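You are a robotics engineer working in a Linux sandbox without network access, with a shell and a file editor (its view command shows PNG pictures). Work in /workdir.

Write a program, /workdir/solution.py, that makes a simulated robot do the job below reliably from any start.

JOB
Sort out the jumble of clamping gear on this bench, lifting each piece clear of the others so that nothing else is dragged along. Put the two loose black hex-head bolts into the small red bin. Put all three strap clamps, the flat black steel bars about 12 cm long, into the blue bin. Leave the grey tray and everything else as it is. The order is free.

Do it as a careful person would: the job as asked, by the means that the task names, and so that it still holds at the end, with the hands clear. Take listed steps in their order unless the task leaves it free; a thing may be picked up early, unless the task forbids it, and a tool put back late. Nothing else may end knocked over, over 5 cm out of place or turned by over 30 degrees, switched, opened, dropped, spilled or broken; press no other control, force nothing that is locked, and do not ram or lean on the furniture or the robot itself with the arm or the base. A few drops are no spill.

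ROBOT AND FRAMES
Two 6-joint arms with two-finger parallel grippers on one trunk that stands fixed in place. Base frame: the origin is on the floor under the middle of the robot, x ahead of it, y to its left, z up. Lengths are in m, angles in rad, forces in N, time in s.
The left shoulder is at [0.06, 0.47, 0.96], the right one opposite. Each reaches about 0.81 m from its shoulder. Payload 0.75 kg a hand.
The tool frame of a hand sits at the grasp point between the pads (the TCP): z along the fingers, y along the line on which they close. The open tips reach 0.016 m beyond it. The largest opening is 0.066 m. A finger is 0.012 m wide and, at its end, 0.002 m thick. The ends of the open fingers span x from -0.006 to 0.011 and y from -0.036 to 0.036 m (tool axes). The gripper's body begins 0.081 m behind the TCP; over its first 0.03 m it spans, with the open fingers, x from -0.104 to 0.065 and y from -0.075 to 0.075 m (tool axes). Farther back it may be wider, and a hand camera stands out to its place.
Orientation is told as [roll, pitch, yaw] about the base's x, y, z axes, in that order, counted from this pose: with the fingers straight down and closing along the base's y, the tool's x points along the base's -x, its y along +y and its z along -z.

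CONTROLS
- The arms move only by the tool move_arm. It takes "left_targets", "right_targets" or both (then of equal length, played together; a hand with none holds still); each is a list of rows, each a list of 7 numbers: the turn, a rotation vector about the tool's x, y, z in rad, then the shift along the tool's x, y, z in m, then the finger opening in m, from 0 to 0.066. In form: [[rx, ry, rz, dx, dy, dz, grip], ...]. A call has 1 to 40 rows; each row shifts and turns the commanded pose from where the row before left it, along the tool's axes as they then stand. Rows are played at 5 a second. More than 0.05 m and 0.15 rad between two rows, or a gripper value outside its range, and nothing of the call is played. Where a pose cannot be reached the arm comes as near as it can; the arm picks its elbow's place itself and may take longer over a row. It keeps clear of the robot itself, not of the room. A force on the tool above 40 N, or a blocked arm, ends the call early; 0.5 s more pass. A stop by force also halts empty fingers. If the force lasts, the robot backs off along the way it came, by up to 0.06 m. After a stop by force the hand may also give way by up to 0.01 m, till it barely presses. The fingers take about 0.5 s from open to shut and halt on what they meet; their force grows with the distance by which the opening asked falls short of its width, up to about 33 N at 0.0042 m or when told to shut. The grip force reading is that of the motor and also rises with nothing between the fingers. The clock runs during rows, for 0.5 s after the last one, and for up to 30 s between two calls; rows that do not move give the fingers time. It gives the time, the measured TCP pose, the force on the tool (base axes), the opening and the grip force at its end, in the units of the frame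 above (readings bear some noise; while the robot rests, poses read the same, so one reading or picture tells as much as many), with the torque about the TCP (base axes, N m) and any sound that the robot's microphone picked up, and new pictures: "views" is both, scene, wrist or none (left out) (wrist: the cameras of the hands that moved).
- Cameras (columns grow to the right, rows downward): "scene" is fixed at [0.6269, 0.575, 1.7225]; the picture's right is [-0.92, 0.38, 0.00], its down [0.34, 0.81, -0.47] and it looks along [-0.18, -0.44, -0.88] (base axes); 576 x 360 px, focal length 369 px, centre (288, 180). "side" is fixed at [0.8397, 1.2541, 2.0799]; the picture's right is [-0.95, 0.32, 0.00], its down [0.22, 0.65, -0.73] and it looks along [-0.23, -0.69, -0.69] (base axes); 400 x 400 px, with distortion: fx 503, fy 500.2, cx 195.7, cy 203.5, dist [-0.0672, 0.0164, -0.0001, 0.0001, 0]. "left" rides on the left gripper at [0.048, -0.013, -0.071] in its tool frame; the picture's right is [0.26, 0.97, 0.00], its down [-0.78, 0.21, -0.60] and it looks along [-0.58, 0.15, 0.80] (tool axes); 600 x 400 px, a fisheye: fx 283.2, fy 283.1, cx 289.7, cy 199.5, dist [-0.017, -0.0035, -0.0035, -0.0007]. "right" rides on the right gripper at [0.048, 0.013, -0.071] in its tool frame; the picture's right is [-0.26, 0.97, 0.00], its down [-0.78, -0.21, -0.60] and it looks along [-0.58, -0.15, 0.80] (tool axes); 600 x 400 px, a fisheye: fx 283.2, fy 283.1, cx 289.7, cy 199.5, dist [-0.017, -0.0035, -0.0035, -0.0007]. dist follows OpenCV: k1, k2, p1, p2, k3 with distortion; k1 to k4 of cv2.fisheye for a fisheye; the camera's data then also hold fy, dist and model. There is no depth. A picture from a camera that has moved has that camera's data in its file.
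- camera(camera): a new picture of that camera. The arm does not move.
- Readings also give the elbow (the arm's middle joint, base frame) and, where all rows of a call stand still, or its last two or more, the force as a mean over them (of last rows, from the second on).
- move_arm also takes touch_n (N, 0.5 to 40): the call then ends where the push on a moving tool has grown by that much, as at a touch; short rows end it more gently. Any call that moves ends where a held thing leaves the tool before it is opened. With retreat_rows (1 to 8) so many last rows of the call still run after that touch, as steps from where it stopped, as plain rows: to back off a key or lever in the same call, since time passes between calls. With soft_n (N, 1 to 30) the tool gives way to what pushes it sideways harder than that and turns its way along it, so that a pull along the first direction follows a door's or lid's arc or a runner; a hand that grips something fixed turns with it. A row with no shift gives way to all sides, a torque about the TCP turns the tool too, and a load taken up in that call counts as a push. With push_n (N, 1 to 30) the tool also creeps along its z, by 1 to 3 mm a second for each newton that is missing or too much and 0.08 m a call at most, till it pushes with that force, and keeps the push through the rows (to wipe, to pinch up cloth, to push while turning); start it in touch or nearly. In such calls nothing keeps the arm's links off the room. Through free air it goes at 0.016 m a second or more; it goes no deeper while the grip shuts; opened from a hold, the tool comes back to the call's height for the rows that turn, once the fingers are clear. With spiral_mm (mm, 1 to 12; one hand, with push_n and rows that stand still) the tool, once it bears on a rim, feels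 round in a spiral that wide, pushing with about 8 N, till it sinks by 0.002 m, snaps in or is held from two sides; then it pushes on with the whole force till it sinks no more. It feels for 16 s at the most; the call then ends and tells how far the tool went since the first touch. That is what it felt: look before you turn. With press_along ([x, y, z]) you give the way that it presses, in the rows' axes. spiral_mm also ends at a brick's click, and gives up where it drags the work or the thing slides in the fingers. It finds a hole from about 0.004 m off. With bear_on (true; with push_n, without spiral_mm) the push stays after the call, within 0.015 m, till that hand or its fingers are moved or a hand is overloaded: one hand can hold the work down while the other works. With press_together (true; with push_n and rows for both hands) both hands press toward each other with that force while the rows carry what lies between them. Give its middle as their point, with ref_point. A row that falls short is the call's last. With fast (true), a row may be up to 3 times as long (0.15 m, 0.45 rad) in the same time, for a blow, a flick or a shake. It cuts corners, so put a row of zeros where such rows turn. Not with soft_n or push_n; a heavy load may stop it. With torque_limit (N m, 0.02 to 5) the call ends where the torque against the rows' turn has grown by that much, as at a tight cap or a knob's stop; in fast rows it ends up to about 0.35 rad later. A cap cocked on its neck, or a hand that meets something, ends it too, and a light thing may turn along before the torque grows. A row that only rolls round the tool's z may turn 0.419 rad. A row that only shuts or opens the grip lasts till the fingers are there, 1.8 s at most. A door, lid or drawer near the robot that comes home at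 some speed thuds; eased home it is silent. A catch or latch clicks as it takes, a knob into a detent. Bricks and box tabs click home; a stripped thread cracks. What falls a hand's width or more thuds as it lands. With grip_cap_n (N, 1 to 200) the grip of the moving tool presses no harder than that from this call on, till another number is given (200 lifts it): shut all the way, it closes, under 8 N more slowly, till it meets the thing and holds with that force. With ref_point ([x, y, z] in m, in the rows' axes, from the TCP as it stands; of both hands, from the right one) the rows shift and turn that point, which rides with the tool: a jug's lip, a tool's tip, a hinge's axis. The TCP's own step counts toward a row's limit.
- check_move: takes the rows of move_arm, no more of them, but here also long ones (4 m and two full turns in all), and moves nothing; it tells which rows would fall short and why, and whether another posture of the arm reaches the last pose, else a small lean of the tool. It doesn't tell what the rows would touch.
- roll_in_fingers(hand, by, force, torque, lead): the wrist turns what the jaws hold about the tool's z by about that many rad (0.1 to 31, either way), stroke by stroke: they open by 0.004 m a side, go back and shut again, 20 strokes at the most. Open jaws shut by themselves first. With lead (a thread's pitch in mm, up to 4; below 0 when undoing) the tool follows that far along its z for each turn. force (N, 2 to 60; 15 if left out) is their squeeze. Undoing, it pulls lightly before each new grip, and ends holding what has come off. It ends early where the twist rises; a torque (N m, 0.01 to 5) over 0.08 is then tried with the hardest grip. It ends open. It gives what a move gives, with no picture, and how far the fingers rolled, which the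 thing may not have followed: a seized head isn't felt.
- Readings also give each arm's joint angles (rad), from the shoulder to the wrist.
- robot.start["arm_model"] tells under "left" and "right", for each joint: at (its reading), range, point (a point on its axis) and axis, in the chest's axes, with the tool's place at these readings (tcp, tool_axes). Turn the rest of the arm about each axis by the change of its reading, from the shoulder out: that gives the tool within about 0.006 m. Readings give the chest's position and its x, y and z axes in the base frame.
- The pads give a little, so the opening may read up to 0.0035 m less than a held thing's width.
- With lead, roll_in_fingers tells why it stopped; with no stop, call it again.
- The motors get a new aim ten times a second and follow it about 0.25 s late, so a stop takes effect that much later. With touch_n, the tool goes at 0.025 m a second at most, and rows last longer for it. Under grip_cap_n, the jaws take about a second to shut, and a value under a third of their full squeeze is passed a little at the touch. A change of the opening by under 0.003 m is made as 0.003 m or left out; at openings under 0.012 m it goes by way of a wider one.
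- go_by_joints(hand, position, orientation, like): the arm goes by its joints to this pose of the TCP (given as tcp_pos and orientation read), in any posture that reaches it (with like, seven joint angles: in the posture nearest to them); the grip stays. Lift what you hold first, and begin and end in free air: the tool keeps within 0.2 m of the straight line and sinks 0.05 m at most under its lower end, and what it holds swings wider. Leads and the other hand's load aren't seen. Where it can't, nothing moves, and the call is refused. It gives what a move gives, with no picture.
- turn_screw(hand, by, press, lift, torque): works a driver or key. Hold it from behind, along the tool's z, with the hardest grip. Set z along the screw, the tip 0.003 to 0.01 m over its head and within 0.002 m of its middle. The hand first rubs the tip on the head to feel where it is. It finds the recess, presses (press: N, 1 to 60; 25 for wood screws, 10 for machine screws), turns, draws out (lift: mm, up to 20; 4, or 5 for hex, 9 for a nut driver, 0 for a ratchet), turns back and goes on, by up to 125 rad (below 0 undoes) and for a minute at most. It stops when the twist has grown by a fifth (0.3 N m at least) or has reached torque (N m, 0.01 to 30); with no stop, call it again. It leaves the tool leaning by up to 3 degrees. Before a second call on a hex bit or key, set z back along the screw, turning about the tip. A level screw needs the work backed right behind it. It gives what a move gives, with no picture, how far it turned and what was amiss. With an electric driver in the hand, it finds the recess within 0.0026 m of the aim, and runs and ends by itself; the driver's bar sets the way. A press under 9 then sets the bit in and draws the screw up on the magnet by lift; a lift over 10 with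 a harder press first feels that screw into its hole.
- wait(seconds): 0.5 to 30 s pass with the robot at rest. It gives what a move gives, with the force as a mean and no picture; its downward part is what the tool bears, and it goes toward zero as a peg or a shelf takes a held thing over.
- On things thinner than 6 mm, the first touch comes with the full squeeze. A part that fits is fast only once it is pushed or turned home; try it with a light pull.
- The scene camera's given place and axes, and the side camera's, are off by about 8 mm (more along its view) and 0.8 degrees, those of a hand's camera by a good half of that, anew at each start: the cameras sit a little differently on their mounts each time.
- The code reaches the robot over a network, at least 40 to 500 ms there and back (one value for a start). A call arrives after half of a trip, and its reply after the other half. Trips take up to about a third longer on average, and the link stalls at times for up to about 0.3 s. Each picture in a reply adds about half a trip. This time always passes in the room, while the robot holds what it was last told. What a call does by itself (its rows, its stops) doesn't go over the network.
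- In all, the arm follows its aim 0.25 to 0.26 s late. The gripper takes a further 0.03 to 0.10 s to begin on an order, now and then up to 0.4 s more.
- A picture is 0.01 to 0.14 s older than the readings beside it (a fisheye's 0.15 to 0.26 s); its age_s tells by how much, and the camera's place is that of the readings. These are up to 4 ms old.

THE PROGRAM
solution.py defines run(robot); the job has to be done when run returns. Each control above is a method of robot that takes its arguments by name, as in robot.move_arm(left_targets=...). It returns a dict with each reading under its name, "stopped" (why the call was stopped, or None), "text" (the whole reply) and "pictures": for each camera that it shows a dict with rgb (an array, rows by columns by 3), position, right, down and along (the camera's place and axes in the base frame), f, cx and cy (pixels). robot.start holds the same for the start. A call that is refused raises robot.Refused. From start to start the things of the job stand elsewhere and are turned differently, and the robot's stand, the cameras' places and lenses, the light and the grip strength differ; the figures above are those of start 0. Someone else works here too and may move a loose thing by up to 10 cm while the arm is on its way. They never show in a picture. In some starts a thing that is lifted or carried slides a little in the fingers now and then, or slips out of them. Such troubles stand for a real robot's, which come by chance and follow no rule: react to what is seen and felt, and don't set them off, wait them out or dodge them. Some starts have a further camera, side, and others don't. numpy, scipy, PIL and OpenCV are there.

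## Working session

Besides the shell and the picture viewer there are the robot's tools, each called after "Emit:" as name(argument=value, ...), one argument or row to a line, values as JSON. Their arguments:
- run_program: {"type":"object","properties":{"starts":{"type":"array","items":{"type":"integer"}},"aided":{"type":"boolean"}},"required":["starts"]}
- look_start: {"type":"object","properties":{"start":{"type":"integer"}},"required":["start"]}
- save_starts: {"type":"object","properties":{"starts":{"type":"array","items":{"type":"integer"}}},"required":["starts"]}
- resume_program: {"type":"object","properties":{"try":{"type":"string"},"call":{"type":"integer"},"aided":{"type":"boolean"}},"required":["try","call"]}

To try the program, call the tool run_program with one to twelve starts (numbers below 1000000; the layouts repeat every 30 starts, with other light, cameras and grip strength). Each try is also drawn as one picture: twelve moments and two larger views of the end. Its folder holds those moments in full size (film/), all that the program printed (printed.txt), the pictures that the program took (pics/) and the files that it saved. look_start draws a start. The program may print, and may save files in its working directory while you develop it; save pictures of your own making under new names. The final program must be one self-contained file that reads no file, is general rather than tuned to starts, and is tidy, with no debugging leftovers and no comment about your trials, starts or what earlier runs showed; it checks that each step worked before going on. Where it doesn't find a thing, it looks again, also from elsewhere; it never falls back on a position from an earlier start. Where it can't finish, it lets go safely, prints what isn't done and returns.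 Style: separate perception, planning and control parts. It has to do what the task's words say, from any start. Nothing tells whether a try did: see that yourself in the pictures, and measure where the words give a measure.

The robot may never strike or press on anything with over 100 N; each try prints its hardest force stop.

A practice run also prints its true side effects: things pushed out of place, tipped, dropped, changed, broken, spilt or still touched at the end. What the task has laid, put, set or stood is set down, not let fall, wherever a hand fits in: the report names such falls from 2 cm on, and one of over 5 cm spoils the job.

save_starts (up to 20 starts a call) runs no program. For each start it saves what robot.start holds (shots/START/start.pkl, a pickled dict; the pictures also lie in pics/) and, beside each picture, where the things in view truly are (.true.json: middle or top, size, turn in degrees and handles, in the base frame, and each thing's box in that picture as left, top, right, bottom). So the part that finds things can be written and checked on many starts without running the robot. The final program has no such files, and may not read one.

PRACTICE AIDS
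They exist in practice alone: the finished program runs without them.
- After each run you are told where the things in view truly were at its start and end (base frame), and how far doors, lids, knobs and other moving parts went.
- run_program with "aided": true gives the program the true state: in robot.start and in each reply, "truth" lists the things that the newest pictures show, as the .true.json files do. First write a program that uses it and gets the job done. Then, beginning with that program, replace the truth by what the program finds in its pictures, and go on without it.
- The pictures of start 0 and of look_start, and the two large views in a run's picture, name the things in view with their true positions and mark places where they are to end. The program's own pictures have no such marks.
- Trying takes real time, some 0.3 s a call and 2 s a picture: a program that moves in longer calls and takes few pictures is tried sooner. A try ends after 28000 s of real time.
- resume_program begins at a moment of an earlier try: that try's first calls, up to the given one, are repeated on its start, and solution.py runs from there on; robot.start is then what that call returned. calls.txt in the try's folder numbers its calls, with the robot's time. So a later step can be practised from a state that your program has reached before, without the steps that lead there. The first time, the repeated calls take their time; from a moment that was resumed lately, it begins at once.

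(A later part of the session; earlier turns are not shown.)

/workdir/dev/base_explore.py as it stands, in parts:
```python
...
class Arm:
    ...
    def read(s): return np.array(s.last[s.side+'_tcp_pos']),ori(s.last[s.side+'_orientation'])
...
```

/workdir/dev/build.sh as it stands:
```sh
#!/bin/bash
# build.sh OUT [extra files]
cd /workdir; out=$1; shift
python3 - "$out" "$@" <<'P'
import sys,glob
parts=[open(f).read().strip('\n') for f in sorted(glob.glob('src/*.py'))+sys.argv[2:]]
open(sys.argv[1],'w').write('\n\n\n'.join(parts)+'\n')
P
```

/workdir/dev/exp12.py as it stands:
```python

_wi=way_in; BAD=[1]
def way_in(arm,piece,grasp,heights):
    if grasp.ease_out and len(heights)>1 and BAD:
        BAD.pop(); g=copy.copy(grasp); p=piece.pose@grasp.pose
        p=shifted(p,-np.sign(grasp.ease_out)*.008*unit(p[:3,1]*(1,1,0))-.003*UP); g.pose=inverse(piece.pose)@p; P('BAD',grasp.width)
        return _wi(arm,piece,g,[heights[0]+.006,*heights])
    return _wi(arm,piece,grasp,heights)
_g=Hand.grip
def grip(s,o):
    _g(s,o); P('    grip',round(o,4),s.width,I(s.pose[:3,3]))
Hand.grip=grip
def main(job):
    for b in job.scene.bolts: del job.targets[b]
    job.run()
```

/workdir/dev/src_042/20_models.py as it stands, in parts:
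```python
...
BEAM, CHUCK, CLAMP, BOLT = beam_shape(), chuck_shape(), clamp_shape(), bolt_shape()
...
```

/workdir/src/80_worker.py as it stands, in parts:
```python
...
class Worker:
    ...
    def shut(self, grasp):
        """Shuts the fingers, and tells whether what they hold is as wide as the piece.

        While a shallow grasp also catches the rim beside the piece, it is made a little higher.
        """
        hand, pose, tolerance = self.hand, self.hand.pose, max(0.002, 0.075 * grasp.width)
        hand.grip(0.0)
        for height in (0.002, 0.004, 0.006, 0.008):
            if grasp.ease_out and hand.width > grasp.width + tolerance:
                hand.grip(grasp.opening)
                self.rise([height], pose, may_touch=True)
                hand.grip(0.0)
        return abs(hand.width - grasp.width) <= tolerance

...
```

```bash
cd /workdir && python3 - <<'E'
import glob,re
for f in sorted(glob.glob('runs/0[234]*/out.txt')):
    L=open(f).read().split('\n')
    for i,l in enumerate(L):
        if l.startswith('TAKE') and '17] lean' in l:
            j=next((k for k in range(i,min(i+14,len(L))) if L[k].startswith('LOSE') and ' c' in L[k+1] and 'mm' in L[k+1]),None)
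            if j: print(f[5:-8],re.search(r'\[[^\]]*17\] lean',l).group(0)[:-5],[re.search(r'mm (\[.*?\])',x).group(1) for x in L[j-1:j+3] if ' mm ' in x],re.search(r'q (\[.*?\])',L[j+1]).group(1))
E
```

```text
020_start104 [32  7 17] ['[ 1 -1  1]', '[-1 -1 -1]', '[1 0 0]'] [-839  790 1300]
020_start109 [32  7 17] ['[-1  0  1]', '[-2  0 -3]', '[-1  1 -1]'] [-906  911 1180]
020_start91 [32  7 17] ['[1 0 1]', '[-1  1 -2]', '[ 0 -1 -1]'] [-879  698 1531]
020_start96 [ 32   7 -17] ['[1 0 1]', '[ 0  3 -3]', '[-2  2 -3]'] [-677 1072  762]
020_start97 [ 32   7 -17] ['[ 1 -1  0]', '[0 1 0]', '[ 0  1 -2]'] [-720 1014  884]
020_start99 [ 32   7 -17] ['[2 2 1]', '[1 1 1]', '[-2  0  1]'] [-694 1078  745]
021_start106 [32  7 17] ['[0 0 1]', '[-1  0 -3]', '[ 0  1 -1]'] [-807  995  920]
021_start110 [32  7 17] ['[2 1 4]', '[ 0  0 -1]', '[ 1  0 -2]'] [-897  858 1263]
021_start111 [32  7 17] ['[1 0 1]', '[ 0  0 -3]', '[-1  0 -2]'] [-874  840 1301]
021_start113 [41 10 17] ['[ 0 -1  3]', '[2 0 1]', '[3 1 0]'] [-743 1232  650]
021_start113 [32  7 17] ['[1 1 4]', '[-1  0 -4]', '[0 0 1]'] [-945 1020  933]
021_start129 [32 10 17] ['[ 1 -1  2]', '[ 0 -2 -1]', '[ 2 -2  1]'] [-821  779 1380]
021_start95 [32 10 17] ['[ 1 -1  2]', '[-1  0 -1]', '[2 0 1]'] [-1138   600  1756]
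026_start114 [32 10 17] ['[ 1 -2  2]', '[ 0 -1 -1]', '[ 0 -1  0]'] [-1026   854  1298]
026_start115 [32  7 17] ['[ 0 -1  2]', '[-1 -1 -2]', '[ 0  0 -1]'] [-1007  1038   933]
026_start116 [32  7 17] ['[0 0 3]', '[-1  2 -3]', '[-1 -2  0]'] [-1001   758  1456]
026_start117 [32  7 17] ['[0 0 2]', '[-1  0  0]', '[ 0 -2  1]'] [-972  773 1380]
026_start125 [32  7 17] ['[1 0 2]', '[1 0 0]', '[ 0 -1  2]'] [-1166   560  1863]
031_start209 [32  7 17] ['[0 0 2]', '[-2  0 -4]'] [-906 1016  926]
031_start209 [ 41  10 -17] ['[ 0 -1  0]', '[-1  0 -3]', '[ 0 -1 -2]'] [-1003  1038  1013]
032_start208 [32  7 17] ['[ 0 -1  2]', '[-1  0 -2]', '[1 0 0]'] [-966  783 1371]
032_start209 [32  7 17] ['[ 0 -1  2]', '[-1 -1 -2]', '[0 0 0]'] [-902 1012  921]
032_start95 [32 10 17] ['[ 1 -1  2]', '[ 0 -1 -1]', '[1 0 0]'] [-1135   598  1763]
037_start228 [32  7 17] ['[1 0 4]', '[-1  0 -1]', '[-4 -1 -3]'] [-865 1077  826]
043_start233 [32  7 17] ['[ 1 -1  3]', '[-1  0 -2]', '[2 0 2]'] [-943 1022  915]
```

```bash
cd /workdir && cat dev/exp12.py | tail -8; dev/build.sh solution.py dev/logw.py dev/exp12.py
```

```text
    return _wi(arm,piece,grasp,heights)
_g=Hand.grip
def grip(s,o):
    _g(s,o); P('    grip',round(o,4),s.width,I(s.pose[:3,3]))
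Hand.grip=grip
def main(job):
    for b in job.scene.bolts: del job.targets[b]
    job.run()
```

Emit:
run_program(
  starts=[233,232,229],
  aided=true,
)

```text
start 233: the program ran to its end; ended at 324 s after 107 calls; force stops 0; side effects: none; picture: runs/048_start233/film.png
truly, at the start (base frame, m): long hex bolt middle [0.425, -0.135, 0.791], turned -120.0 degrees; reject bin middle [0.418, -0.419, 0.806], turned 126.0 degrees; long hex bolt middle [0.488, -0.13, 0.791], turned -70.0 degrees; strap clamp middle [0.474, 0.047, 0.799], turned 180.0 degrees; parts bin middle [0.655, 0.259, 0.812], turned 2.0 degrees; strap clamp middle [0.425, -0.026, 0.799], turned -90.0 degrees; strap clamp middle [0.488, -0.026, 0.799], turned -90.0 degrees; report tray middle [0.455, -0.06, 0.793], turned -90.0 degrees; first bench front tapping arm lower bar middle [0.343, -0.05, 1.335], turned to -0.0 degrees (shut 9.0, open -56.0); first bench front tapping arm elbow middle [0.559, -0.155, 1.24], turned to -0.0 degrees (shut -64.0, open 236.0); first bench front tapping arm gas spring rod middle [0.504, -0.066, 1.283], turned to -0.0 degrees (shut -80.0, open 80.0); empty tap holder middle [0.445, 0.34, 0.813], turned 180.0 degrees; empty tap holder middle [0.04, 0.099, 1.273], turned -180.0 degrees; first bench front tapping arm gas spring middle [0.413, -0.021, 1.385], slid to -0.0 (shut -0.12, open 0.12); first bench front tapping arm housing middle [0.707, 0.095, 1.095], turned to 0.0 degrees (shut -110.0, open 110.0); first bench front tapping arm chuck middle [0.04, 0.099, 1.31], turned to -0.0 degrees (shut 0.0, open 360.0)
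truly, at the end (base frame, m): long hex bolt middle [0.424, -0.132, 0.791], turned -120.0 degrees; reject bin middle [0.418, -0.419, 0.806], turned 126.0 degrees; long hex bolt middle [0.487, -0.126, 0.791], turned -70.0 degrees; strap clamp middle [0.662, 0.199, 0.799], turned 173.0 degrees; parts bin middle [0.656, 0.259, 0.812], turned 3.0 degrees; strap clamp middle [0.697, 0.293, 0.799], turned -68.0 degrees; strap clamp middle [0.652, 0.278, 0.799], turned -62.0 degrees; empty tap holder middle [0.445, 0.34, 0.813], turned 180.0 degrees; setting block middle [0.675, -0.39, 0.802], turned -132.0 degrees; shop rag middle [0.667, -0.259, 0.789], its own corners [[0.706, -0.19, 0.787], [0.62, -0.242, 0.777], [0.695, -0.33, 0.777], [0.611, -0.247, 0.777]], 40% lying open; first bench rear tapping arm housing middle [0.67, -0.62, 1.095], turned to 0.0 degrees (shut -110.0, open 110.0); report tray middle [0.454, -0.057, 0.793], turned -90.0 degrees; adjustable wrench middle [0.787, -0.227, 0.784], turned -140.0 degrees; first bench front tapping arm elbow middle [0.559, -0.155, 1.24], turned to -0.0 degrees (shut -64.0, open 236.0); first bench rear tapping arm power switch middle [0.768, -0.499, 1.19], turned to 0.0 degrees (shut 0.0, open 90.0); first bench front tapping arm housing middle [0.707, 0.095, 1.095], turned to 0.0 degrees (shut -110.0, open 110.0)
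truly, parts that move: first bench front tapping arm lower bar turns from 9 (shut) to -56 (open) degrees: -0 at the start, -0 to -0 on the way, -0 at the end; first bench front tapping arm elbow turns from -64 (shut) to 236 (open) degrees: -0 at the start, -0 to -0 on the way, -0 at the end; first bench front tapping arm gas spring rod turns from -80 (shut) to 80 (open) degrees: -0 at the start, -0 to -0 on the way, -0 at the end; first bench front tapping arm gas spring slides from -120 (shut) to 120 (open) mm: -0 at the start, -0 to -0 on the way, -0 at the end; first bench front tapping arm housing turns from -110 (shut) to 110 (open) degrees: 0 at the start, 0 to 0 on the way, 0 at the end; first bench front tapping arm chuck turns from 0 (shut) to 360 (open) degrees: -0 at the start, -0 to -0 on the way, -0 at the end; first bench rear tapping arm housing turns from -110 (shut) to 110 (open) degrees: 0 at the start, 0 to 0 on the way, 0 at the end; first bench right drawer slides from 0 (shut) to 380 (open) mm: 0 at the start, 0 to 0 on the way, 0 at the end
Setback: the fingers did not shut on the strap clamp alone

start 232: the program ran to its end; ended at 277 s after 98 calls; force stops 0; side effects: none; picture: runs/048_start232/film.png
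truly, at the start (base frame, m): long hex bolt middle [0.375, -0.035, 0.791], turned -120.0 degrees; reject bin middle [0.369, -0.274, 0.806], turned -133.0 degrees; long hex bolt middle [0.438, -0.03, 0.791], turned -70.0 degrees; strap clamp middle [0.424, 0.147, 0.799], turned 180.0 degrees; parts bin middle [0.601, 0.325, 0.812], turned -32.0 degrees; strap clamp middle [0.375, 0.074, 0.799], turned -90.0 degrees; strap clamp middle [0.438, 0.074, 0.799], turned -90.0 degrees; first bench front tapping arm elbow middle [0.509, -0.055, 1.24], turned to -0.0 degrees (shut -64.0, open 236.0); report tray middle [0.405, 0.04, 0.793], turned -90.0 degrees; first bench front tapping arm housing middle [0.657, 0.195, 1.095], turned to 0.0 degrees (shut -110.0, open 110.0); first bench front tapping arm gas spring rod middle [0.454, 0.034, 1.283], turned to -0.0 degrees (shut -80.0, open 80.0); empty tap holder middle [0.395, 0.44, 0.813], turned 180.0 degrees; first bench front tapping arm lower bar middle [0.293, 0.05, 1.335], turned to -0.0 degrees (shut 9.0, open -56.0); shop rag middle [0.617, -0.159, 0.789], its own corners [[0.656, -0.09, 0.787], [0.57, -0.142, 0.777], [0.645, -0.23, 0.777], [0.561, -0.147, 0.777]], 40% lying open; first bench front tapping arm gas spring middle [0.363, 0.079, 1.385], slid to -0.0 (shut -0.12, open 0.12); shop rag middle [0.617, 0.049, 0.787], its own corners [[0.665, 0.082, 0.777], [0.585, 0.039, 0.777], [0.52, 0.01, 0.777], [0.692, 0.0, 0.777]], 49% lying open
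truly, at the end (base frame, m): long hex bolt middle [0.375, -0.035, 0.791], turned -120.0 degrees; reject bin middle [0.369, -0.274, 0.806], turned -133.0 degrees; long hex bolt middle [0.437, -0.03, 0.791], turned -70.0 degrees; strap clamp middle [0.594, 0.307, 0.799], turned -52.0 degrees; parts bin middle [0.601, 0.325, 0.812], turned -32.0 degrees; strap clamp middle [0.57, 0.27, 0.799], turned -53.0 degrees; strap clamp middle [0.611, 0.342, 0.799], turned -51.0 degrees; empty tap holder middle [0.395, 0.44, 0.813], turned 180.0 degrees; setting block middle [0.625, -0.29, 0.802], turned -132.0 degrees; first bench rear tapping arm housing middle [0.62, -0.52, 1.095], turned to 0.0 degrees (shut -110.0, open 110.0); shop rag middle [0.617, -0.159, 0.789], its own corners [[0.656, -0.09, 0.787], [0.57, -0.142, 0.777], [0.645, -0.23, 0.777], [0.561, -0.147, 0.777]], 40% lying open; first bench front tapping arm housing middle [0.657, 0.195, 1.095], turned to 0.0 degrees (shut -110.0, open 110.0); first bench left drawer middle [0.45, 0.266, 0.602], slid to 0.0 (shut 0.0, open 0.38); first bench front tapping arm power switch middle [0.733, 0.33, 1.19], turned to 0.0 degrees (shut 0.0, open 90.0); adjustable wrench middle [0.737, -0.127, 0.784], turned -140.0 degrees; first bench right drawer middle [0.45, -0.166, 0.602], slid to 0.0 (shut 0.0, open 0.38)
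truly, parts that move: first bench front tapping arm elbow turns from -64 (shut) to 236 (open) degrees: -0 at the start, -0 to -0 on the way, -0 at the end; first bench front tapping arm housing turns from -110 (shut) to 110 (open) degrees: 0 at the start, 0 to 0 on the way, 0 at the end; first bench front tapping arm gas spring rod turns from -80 (shut) to 80 (open) degrees: -0 at the start, -0 to -0 on the way, -0 at the end; first bench front tapping arm lower bar turns from 9 (shut) to -56 (open) degrees: -0 at the start, -0 to -0 on the way, -0 at the end; first bench front tapping arm gas spring slides from -120 (shut) to 120 (open) mm: -0 at the start, -0 to -0 on the way, -0 at the end; first bench rear tapping arm housing turns from -110 (shut) to 110 (open) degrees: 0 at the start, 0 to 0 on the way, 0 at the end; first bench left drawer slides from 0 (shut) to 380 (open) mm: 0 at the start, 0 to 0 on the way, 0 at the end; first bench rear tapping arm power switch turns from 0 (shut) to 90 (open) degrees: 0 at the start, 0 to 0 on the way, 0 at the end

start 229: the program ran to its end; ended at 303 s after 99 calls; force stops 0; side effects: none; picture: runs/048_start229/film.png
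truly, at the start (base frame, m): long hex bolt middle [0.425, -0.085, 0.791], turned -120.0 degrees; reject bin middle [0.39, -0.237, 0.806], turned 170.0 degrees; long hex bolt middle [0.488, -0.08, 0.791], turned -70.0 degrees; strap clamp middle [0.474, 0.097, 0.799], turned 180.0 degrees; parts bin middle [0.681, 0.21, 0.812], turned 166.0 degrees; strap clamp middle [0.425, 0.024, 0.799], turned -90.0 degrees; strap clamp middle [0.488, 0.024, 0.799], turned -90.0 degrees; first bench front tapping arm lower bar middle [0.343, 0.0, 1.335], turned to -0.0 degrees (shut 9.0, open -56.0); empty tap holder middle [0.445, 0.39, 0.813], turned 180.0 degrees; report tray middle [0.455, -0.01, 0.793], turned -90.0 degrees; first bench front tapping arm gas spring rod middle [0.504, -0.016, 1.283], turned to -0.0 degrees (shut -80.0, open 80.0); first bench front tapping arm elbow middle [0.559, -0.105, 1.24], turned to -0.0 degrees (shut -64.0, open 236.0); first bench front tapping arm housing middle [0.707, 0.145, 1.095], turned to 0.0 degrees (shut -110.0, open 110.0); first bench front tapping arm gas spring middle [0.413, 0.029, 1.385], slid to -0.0 (shut -0.12, open 0.12); first bench front tapping arm upper bar middle [0.347, -0.001, 1.431], turned to -0.0 degrees (shut -61.0, open 14.0); empty tap holder middle [0.04, 0.148, 1.273], turned 180.0 degrees
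truly, at the end (base frame, m): long hex bolt middle [0.425, -0.083, 0.791], turned -119.0 degrees; reject bin middle [0.39, -0.237, 0.806], turned 170.0 degrees; long hex bolt middle [0.488, -0.077, 0.791], turned -69.0 degrees; strap clamp middle [0.672, 0.148, 0.799], turned 166.0 degrees; parts bin middle [0.681, 0.21, 0.812], turned 166.0 degrees; strap clamp middle [0.683, 0.186, 0.799], turned -32.0 degrees; strap clamp middle [0.691, 0.226, 0.799], turned -33.0 degrees; empty tap holder middle [0.445, 0.39, 0.813], turned 180.0 degrees; setting block middle [0.675, -0.34, 0.802], turned -132.0 degrees; first bench rear tapping arm housing middle [0.67, -0.57, 1.095], turned to 0.0 degrees (shut -110.0, open 110.0); shop rag middle [0.667, -0.209, 0.789], its own corners [[0.706, -0.14, 0.787], [0.62, -0.193, 0.777], [0.695, -0.281, 0.777], [0.611, -0.198, 0.777]], 40% lying open; first bench front tapping arm housing middle [0.707, 0.145, 1.095], turned to 0.0 degrees (shut -110.0, open 110.0); first bench rear tapping arm power switch middle [0.767, -0.45, 1.19], turned to 0.0 degrees (shut 0.0, open 90.0); adjustable wrench middle [0.787, -0.177, 0.784], turned -140.0 degrees; report tray middle [0.454, -0.008, 0.793], turned -89.0 degrees; first bench front tapping arm power switch middle [0.783, 0.28, 1.19], turned to 0.0 degrees (shut 0.0, open 90.0)
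truly, parts that move: first bench front tapping arm lower bar turns from 9 (shut) to -56 (open) degrees: -0 at the start, -0 to -0 on the way, -0 at the end; first bench front tapping arm gas spring rod turns from -80 (shut) to 80 (open) degrees: -0 at the start, -0 to -0 on the way, -0 at the end; first bench front tapping arm elbow turns from -64 (shut) to 236 (open) degrees: -0 at the start, -0 to -0 on the way, -0 at the end; first bench front tapping arm housing turns from -110 (shut) to 110 (open) degrees: 0 at the start, 0 to 0 on the way, 0 at the end; first bench front tapping arm gas spring slides from -120 (shut) to 120 (open) mm: -0 at the start, -0 to -0 on the way, -0 at the end; first bench front tapping arm upper bar turns from -61 (shut) to 14 (open) degrees: -0 at the start, -0 to -0 on the way, -0 at the end; first bench rear tapping arm housing turns from -110 (shut) to 110 (open) degrees: 0 at the start, 0 to 0 on the way, 0 at the end; first bench right drawer slides from 0 (shut) to 380 (open) mm: 0 at the start, 0 to 0 on the way, 0 at the end
```

```bash
cd /workdir && dev/build.sh solution.py; for d in runs/048_*; do echo == $d; cut -c1-130 $d/out.txt | awk '/BAD/{n++} n>=1&&/DELIVER/{exit} n>=1' | grep -v "look\|cand" | head -60; done
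```

```text
== runs/048_start229
BAD 0.019999999999999997
    l c58 t204 q [-866  853 1328] e [ 2  3 -3  7  3 -8] mm [2 1 0] F 7 w 0.0319
LOSE s0
    grip 0.0 0.0226 [469 113 819]
    grip 0.032 0.0326 [469 113 819]
    l c61 t213 q [-865  852 1319] e [  2   3  -8 -12  10   8] mm [0 0 0] F 9 w 0.0326
    grip 0.0 0.0226 [469 113 823]
    grip 0.032 0.0326 [469 113 822]
    l c64 t223 q [-866  847 1323] e [ 1  1 -3  1  3 -6] mm [1 0 1] F 21 w 0.0326
    grip 0.0 0.0226 [469 114 824]
    grip 0.032 0.0326 [470 114 825]
    l c67 t232 q [-866  844 1318] e [ 0  2 -7  1 10 -4] mm [1 0 1] F 9 w 0.0326
    grip 0.0 0.0197 [470 113 828]
    l c69 t236 q [-867  841 1273] e [-1  1 -4 -7  7  2] mm [-1  0  0] F 15 w 0.0197
    l c70 t237 q [-889  874 1231] e [-1 10 -9 -2  5  0] mm [ 0 -1 -3] F 23 w 0.0197
    l c71 t238 q [-889  879 1237] e [-1  5 -4  4  0 -4] mm [ 0 -1 -1] F 3 w 0.0197
    l c72 t239 q [-887  881 1241] e [ 1  1 -4  0  0  0] mm [1 0 1] F 7 w 0.0197
    l c73 t240 q [-887  881 1243] e [ 1 -7 -4  3  4  1] mm [2 0 5] F 6 w 0.0197
    l c74 t241 q [-888  881 1245] e [-1  0  2  8 -3 -7] mm [0 0 0] F 6 w 0.0197
PLACE s0 [478  95 796] 0
    grip 0.0307 0.0307 [472  95 828]
    l c76 t245 q [-885  812 1228] e [ 3 -6  6 -1  3  0] mm [0 3 1] F 9 w 0.0307
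TAKE s0 [478  95 796] 0 cost 1.5 [41 21  0] lean [ 0.41 -0.24]
    l c77 t255 q [-912  959  871] e [-4 -8 -2  6  7 -5] mm [ 0 -1  6] F 11 w 0.0657
    l c79 t257 q [-914 1005  909] e [-2  2  8  2 -9 -6] mm [-1  0 -3] F 8 w 0.0407
    l c81 t260 q [-908 1076  920] e [ 3  6 -6  2 -2  2] mm [ 2  0 -2] F 8 w 0.0407
LOSE s0
    grip 0.0 0.0198 [474  91 807]
    l c83 t264 q [-919 1084  727] e [  0   7 -15  -4   9   1] mm [ 0 -1  0] F 18 w 0.0198
== runs/048_start232
BAD 0.019999999999999997
    l c54 t176 q [-601  868 1193] e [-2  4 -8  4  4 -7] mm [ 1 -1  0] F 7 w 0.0318
LOSE s0
    grip 0.0 0.0234 [425 153 822]
    grip 0.032 0.0325 [424 154 819]
    l c57 t185 q [-606  867 1178] e [ -5   2 -13   5  10 -14] mm [ 0 -2  2] F 6 w 0.0325
    grip 0.0 0.0227 [426 151 827]
    grip 0.032 0.0318 [426 150 827]
    l c60 t193 q [-606  865 1185] e [-6  3 -5  2 -2 -8] mm [ 0 -3  0] F 22 w 0.0318
    grip 0.0 0.0231 [424 151 825]
    grip 0.032 0.0322 [424 151 826]
    l c63 t202 q [-604  862 1188] e [-4  4 -1  2  3 -5] mm [-2 -1 -2] F 17 w 0.0322
    grip 0.0 0.0227 [423 153 827]
    grip 0.032 0.0318 [423 154 827]
    l c66 t210 q [-600  857 1180] e [ 1  2 -8  0  4 -6] mm [2 0 1] F 8 w 0.0318
    grip 0.0 0.0196 [427 153 831]
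    l c68 t213 q [-598  856 1145] e [ 1  0 -6  6  8 -5] mm [1 1 2] F 15 w 0.0196
    l c69 t215 q [-626  879 1117] e [ 1  3  3 -2 -4 -4] mm [ 0  1 -2] F 22 w 0.0196
    l c70 t216 q [-628  888 1115] e [-1  5 -3  0 -4  4] mm [ 1 -1 -2] F 7 w 0.0196
    l c71 t217 q [-627  892 1113] e [-1  2 -8 -1  6  2] mm [ 0 -1  1] F 6 w 0.0196
    l c72 t218 q [-627  891 1117] e [ 0 -5 -7 -9  6  4] mm [ 1 -3  5] F 13 w 0.0196
    l c73 t219 q [-627  890 1118] e [0 0 1 0 0 0] mm [0 0 0] F 10 w 0.0196
PLACE s0 [422 127 796] 0
    grip 0.0306 0.0304 [427 132 831]
    l c75 t222 q [-627  840 1089] e [ 0  1  5  8 -3 -3] mm [ 0  2 -2] F 9 w 0.0304
TAKE s0 [422 127 796] 0 cost 0.2 [41 21  0] lean [0. 0.]
    l c76 t231 q [-736  781 1151] e [-1  1  5 -1 -9  0] mm [ 0 -1 -2] F 25 w 0.0655
LOSE s0
PLACE s0 [419 131 796] -1
    l c78 t234 q [-736  801 1184] e [ -2   6 -12  -6   5   2] mm [ 0 -3  0] F 8 w 0.0406
    l c80 t236 q [-734  856 1226] e [ 0 -1 -2  0  3  2] mm [0 0 1] F 5 w 0.0406
LOSE s0
    grip 0.0 0.0196 [423 129 813]
    l c82 t240 q [-741  862 1040] e [-3  6 -7  5  6  0] mm [ 0  0 -1] F 27 w 0.0196
== runs/048_start233
BAD 0.019999999999999997
    l c57 t209 q [-930 1007  972] e [  2  -3 -10  -4   7   7] mm [ 2 -1  5] F 7 w 0.0317
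LOSE s1
    grip 0.0 0.0223 [472  54 825]
    grip 0.032 0.0323 [471  54 823]
    l c60 t219 q [-931 1011  947] e [ -1   7 -24 -11  14  16] mm [ 1 -4  3] F 9 w 0.0323
    grip 0.0 0.0 [475  49 838]
SETBACK the fingers did not shut on the strap clamp alone
    grip 0.011 0.011 [475  49 838]
    l c63 t224 q [-939  962  872] e [ 1  1 -8 -5 -1  2] mm [ 1 -2  2] F 9 w 0.011
FACE [462 -69 776]
    l c64 t231 q [-1013   549  1353] e [ 0 -6  3  1  3 -6] mm [-1  1  2] F 20 w 0.0658
FACE [462 -69 776]
    l c66 t237 q [-682  768  987] e [-2 -1 -7  2  7  1] mm [-1 -1  2] F 21 w 0.0658
PLACE s1 [476  52 796] 0
TAKE s1 [476  53 796] 0 cost 4.1 [32  7 17] lean [ 0.52 -0.12]
    l c68 t245 q [-995  972  933] e [ 0  4 -4 -1  1  2] mm [ 0  0 -1] F 7 w 0.0658
    l c70 t248 q [-996 1009  935] e [ 1 -4  8  6 -7  0] mm [1 1 0] F 19 w 0.0317
    l c72 t250 q [-997 1045  955] e [-1 -7 14 -1 -4 -3] mm [-2  1  0] F 7 w 0.0317
LOSE s1
    grip 0.0 0.0226 [467  51 822]
    grip 0.032 0.0326 [467  51 822]
    l c75 t260 q [-998 1036  969] e [-1 -7 15  1 -3 -5] mm [-2  2 -1] F 21 w 0.0326
    grip 0.0 0.0202 [464  52 824]
    l c77 t263 q [-1001  1033   941] e [ -1   0   3 -10  -3   4] mm [-2 -1 -2] F 13 w 0.0197
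    l c78 t264 q [-1015  1076   859] e [ 2  1  0 -1  6 -4] mm [ 0  2 -1] F 25 w 0.0197
    l c79 t266 q [-1015  1080   872] e [  2  -3  11   2 -10  -7] mm [ 0  1 -1] F 18 w 0.0197
    l c80 t267 q [-1017  1089   856] e [ 0 -1 -7  0  5  9] mm [ 1 -1  3] F 26 w 0.0197
    l c81 t268 q [-1017  1091   857] e [ 0 -5 -8  7  1  9] mm [ 2 -2  6] F 10 w 0.0197
    l c82 t270 q [-1017  1092   855] e [ 0  1 -3  0  2  2] mm [0 0 0] F 17 w 0.0197
PLACE s1 [476  39 796] 0
    grip 0.0307 0.031 [467  33 826]
    l c84 t273 q [-1018  1032   832] e [-1  0 -3  0  3  8] mm [0 0 1] F 9 w 0.0307
TAKE s1 [476  39 796] 0 cost 2.2 [32 21  0] lean [0.52 0.  ]
    l c85 t280 q [-988  949  943] e [ 0  2 -3  1 -1  4] mm [ 1 -1  0] F 26 w 0.0658
    l c87 t283 q [-981  992  975] e [  1  -2  17   7 -10 -10] mm [ 0  3 -3] F 21 w 0.0317
    l c89 t286 q [-980 1046  987] e [ 1 -9  8  0 -5  0] mm [0 0 3] F 6 w 0.0317
LOSE s1
    grip 0.0 0.0197 [470  37 811]
    l c91 t290 q [-994 1055  769] e [ -1   6 -13  -6   8   2] mm [-1 -2  0] F 18 w 0.0197
```

```bash
cd /workdir && export OMP_NUM_THREADS=1 && sed -i 's/max(0.002, 0.075 \* grasp.width)/max(0.0018, 0.075 * grasp.width)/' src/80_worker.py && grep -n "0.075 \*" src/80_worker.py && dev/build.sh solution.py && dev/build.sh dev/sol.py && cp solution.py dev/safe_049.py && rm -rf dev/src_049 && cp -r src dev/src_049 && md5sum solution.py && awk 'length>100' solution.py | wc -l && PYTHONPATH=dev:$PYTHONPATH python3 -c "
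from sol import *
print(np.ptp(BOLT.waist,axis=0).tolist(),np.ptp(CLAMP.waist,axis=0).tolist())"; grep -n "waist" src/20_models.py
```

```text
101:        hand, pose, tolerance = self.hand, self.hand.pose, max(0.0018, 0.075 * grasp.width)
042e08d6db943f2b19fffeef6e64bc1f  solution.py
0
[0.064, 0.015, 0.01] [0.0, 0.02, 0.0378]
89:    """A loose steel piece. Its waist is the part that the fingers take."""
104:    shape.waist, shape.heavy = box([0.0], (-0.01, 0.01), (-0.0175, 0.0203)), True
115:    shape.waist, shape.heavy = box((-0.027, 0.037), (-0.0075, 0.0075), (-0.005, 0.005)), False
```

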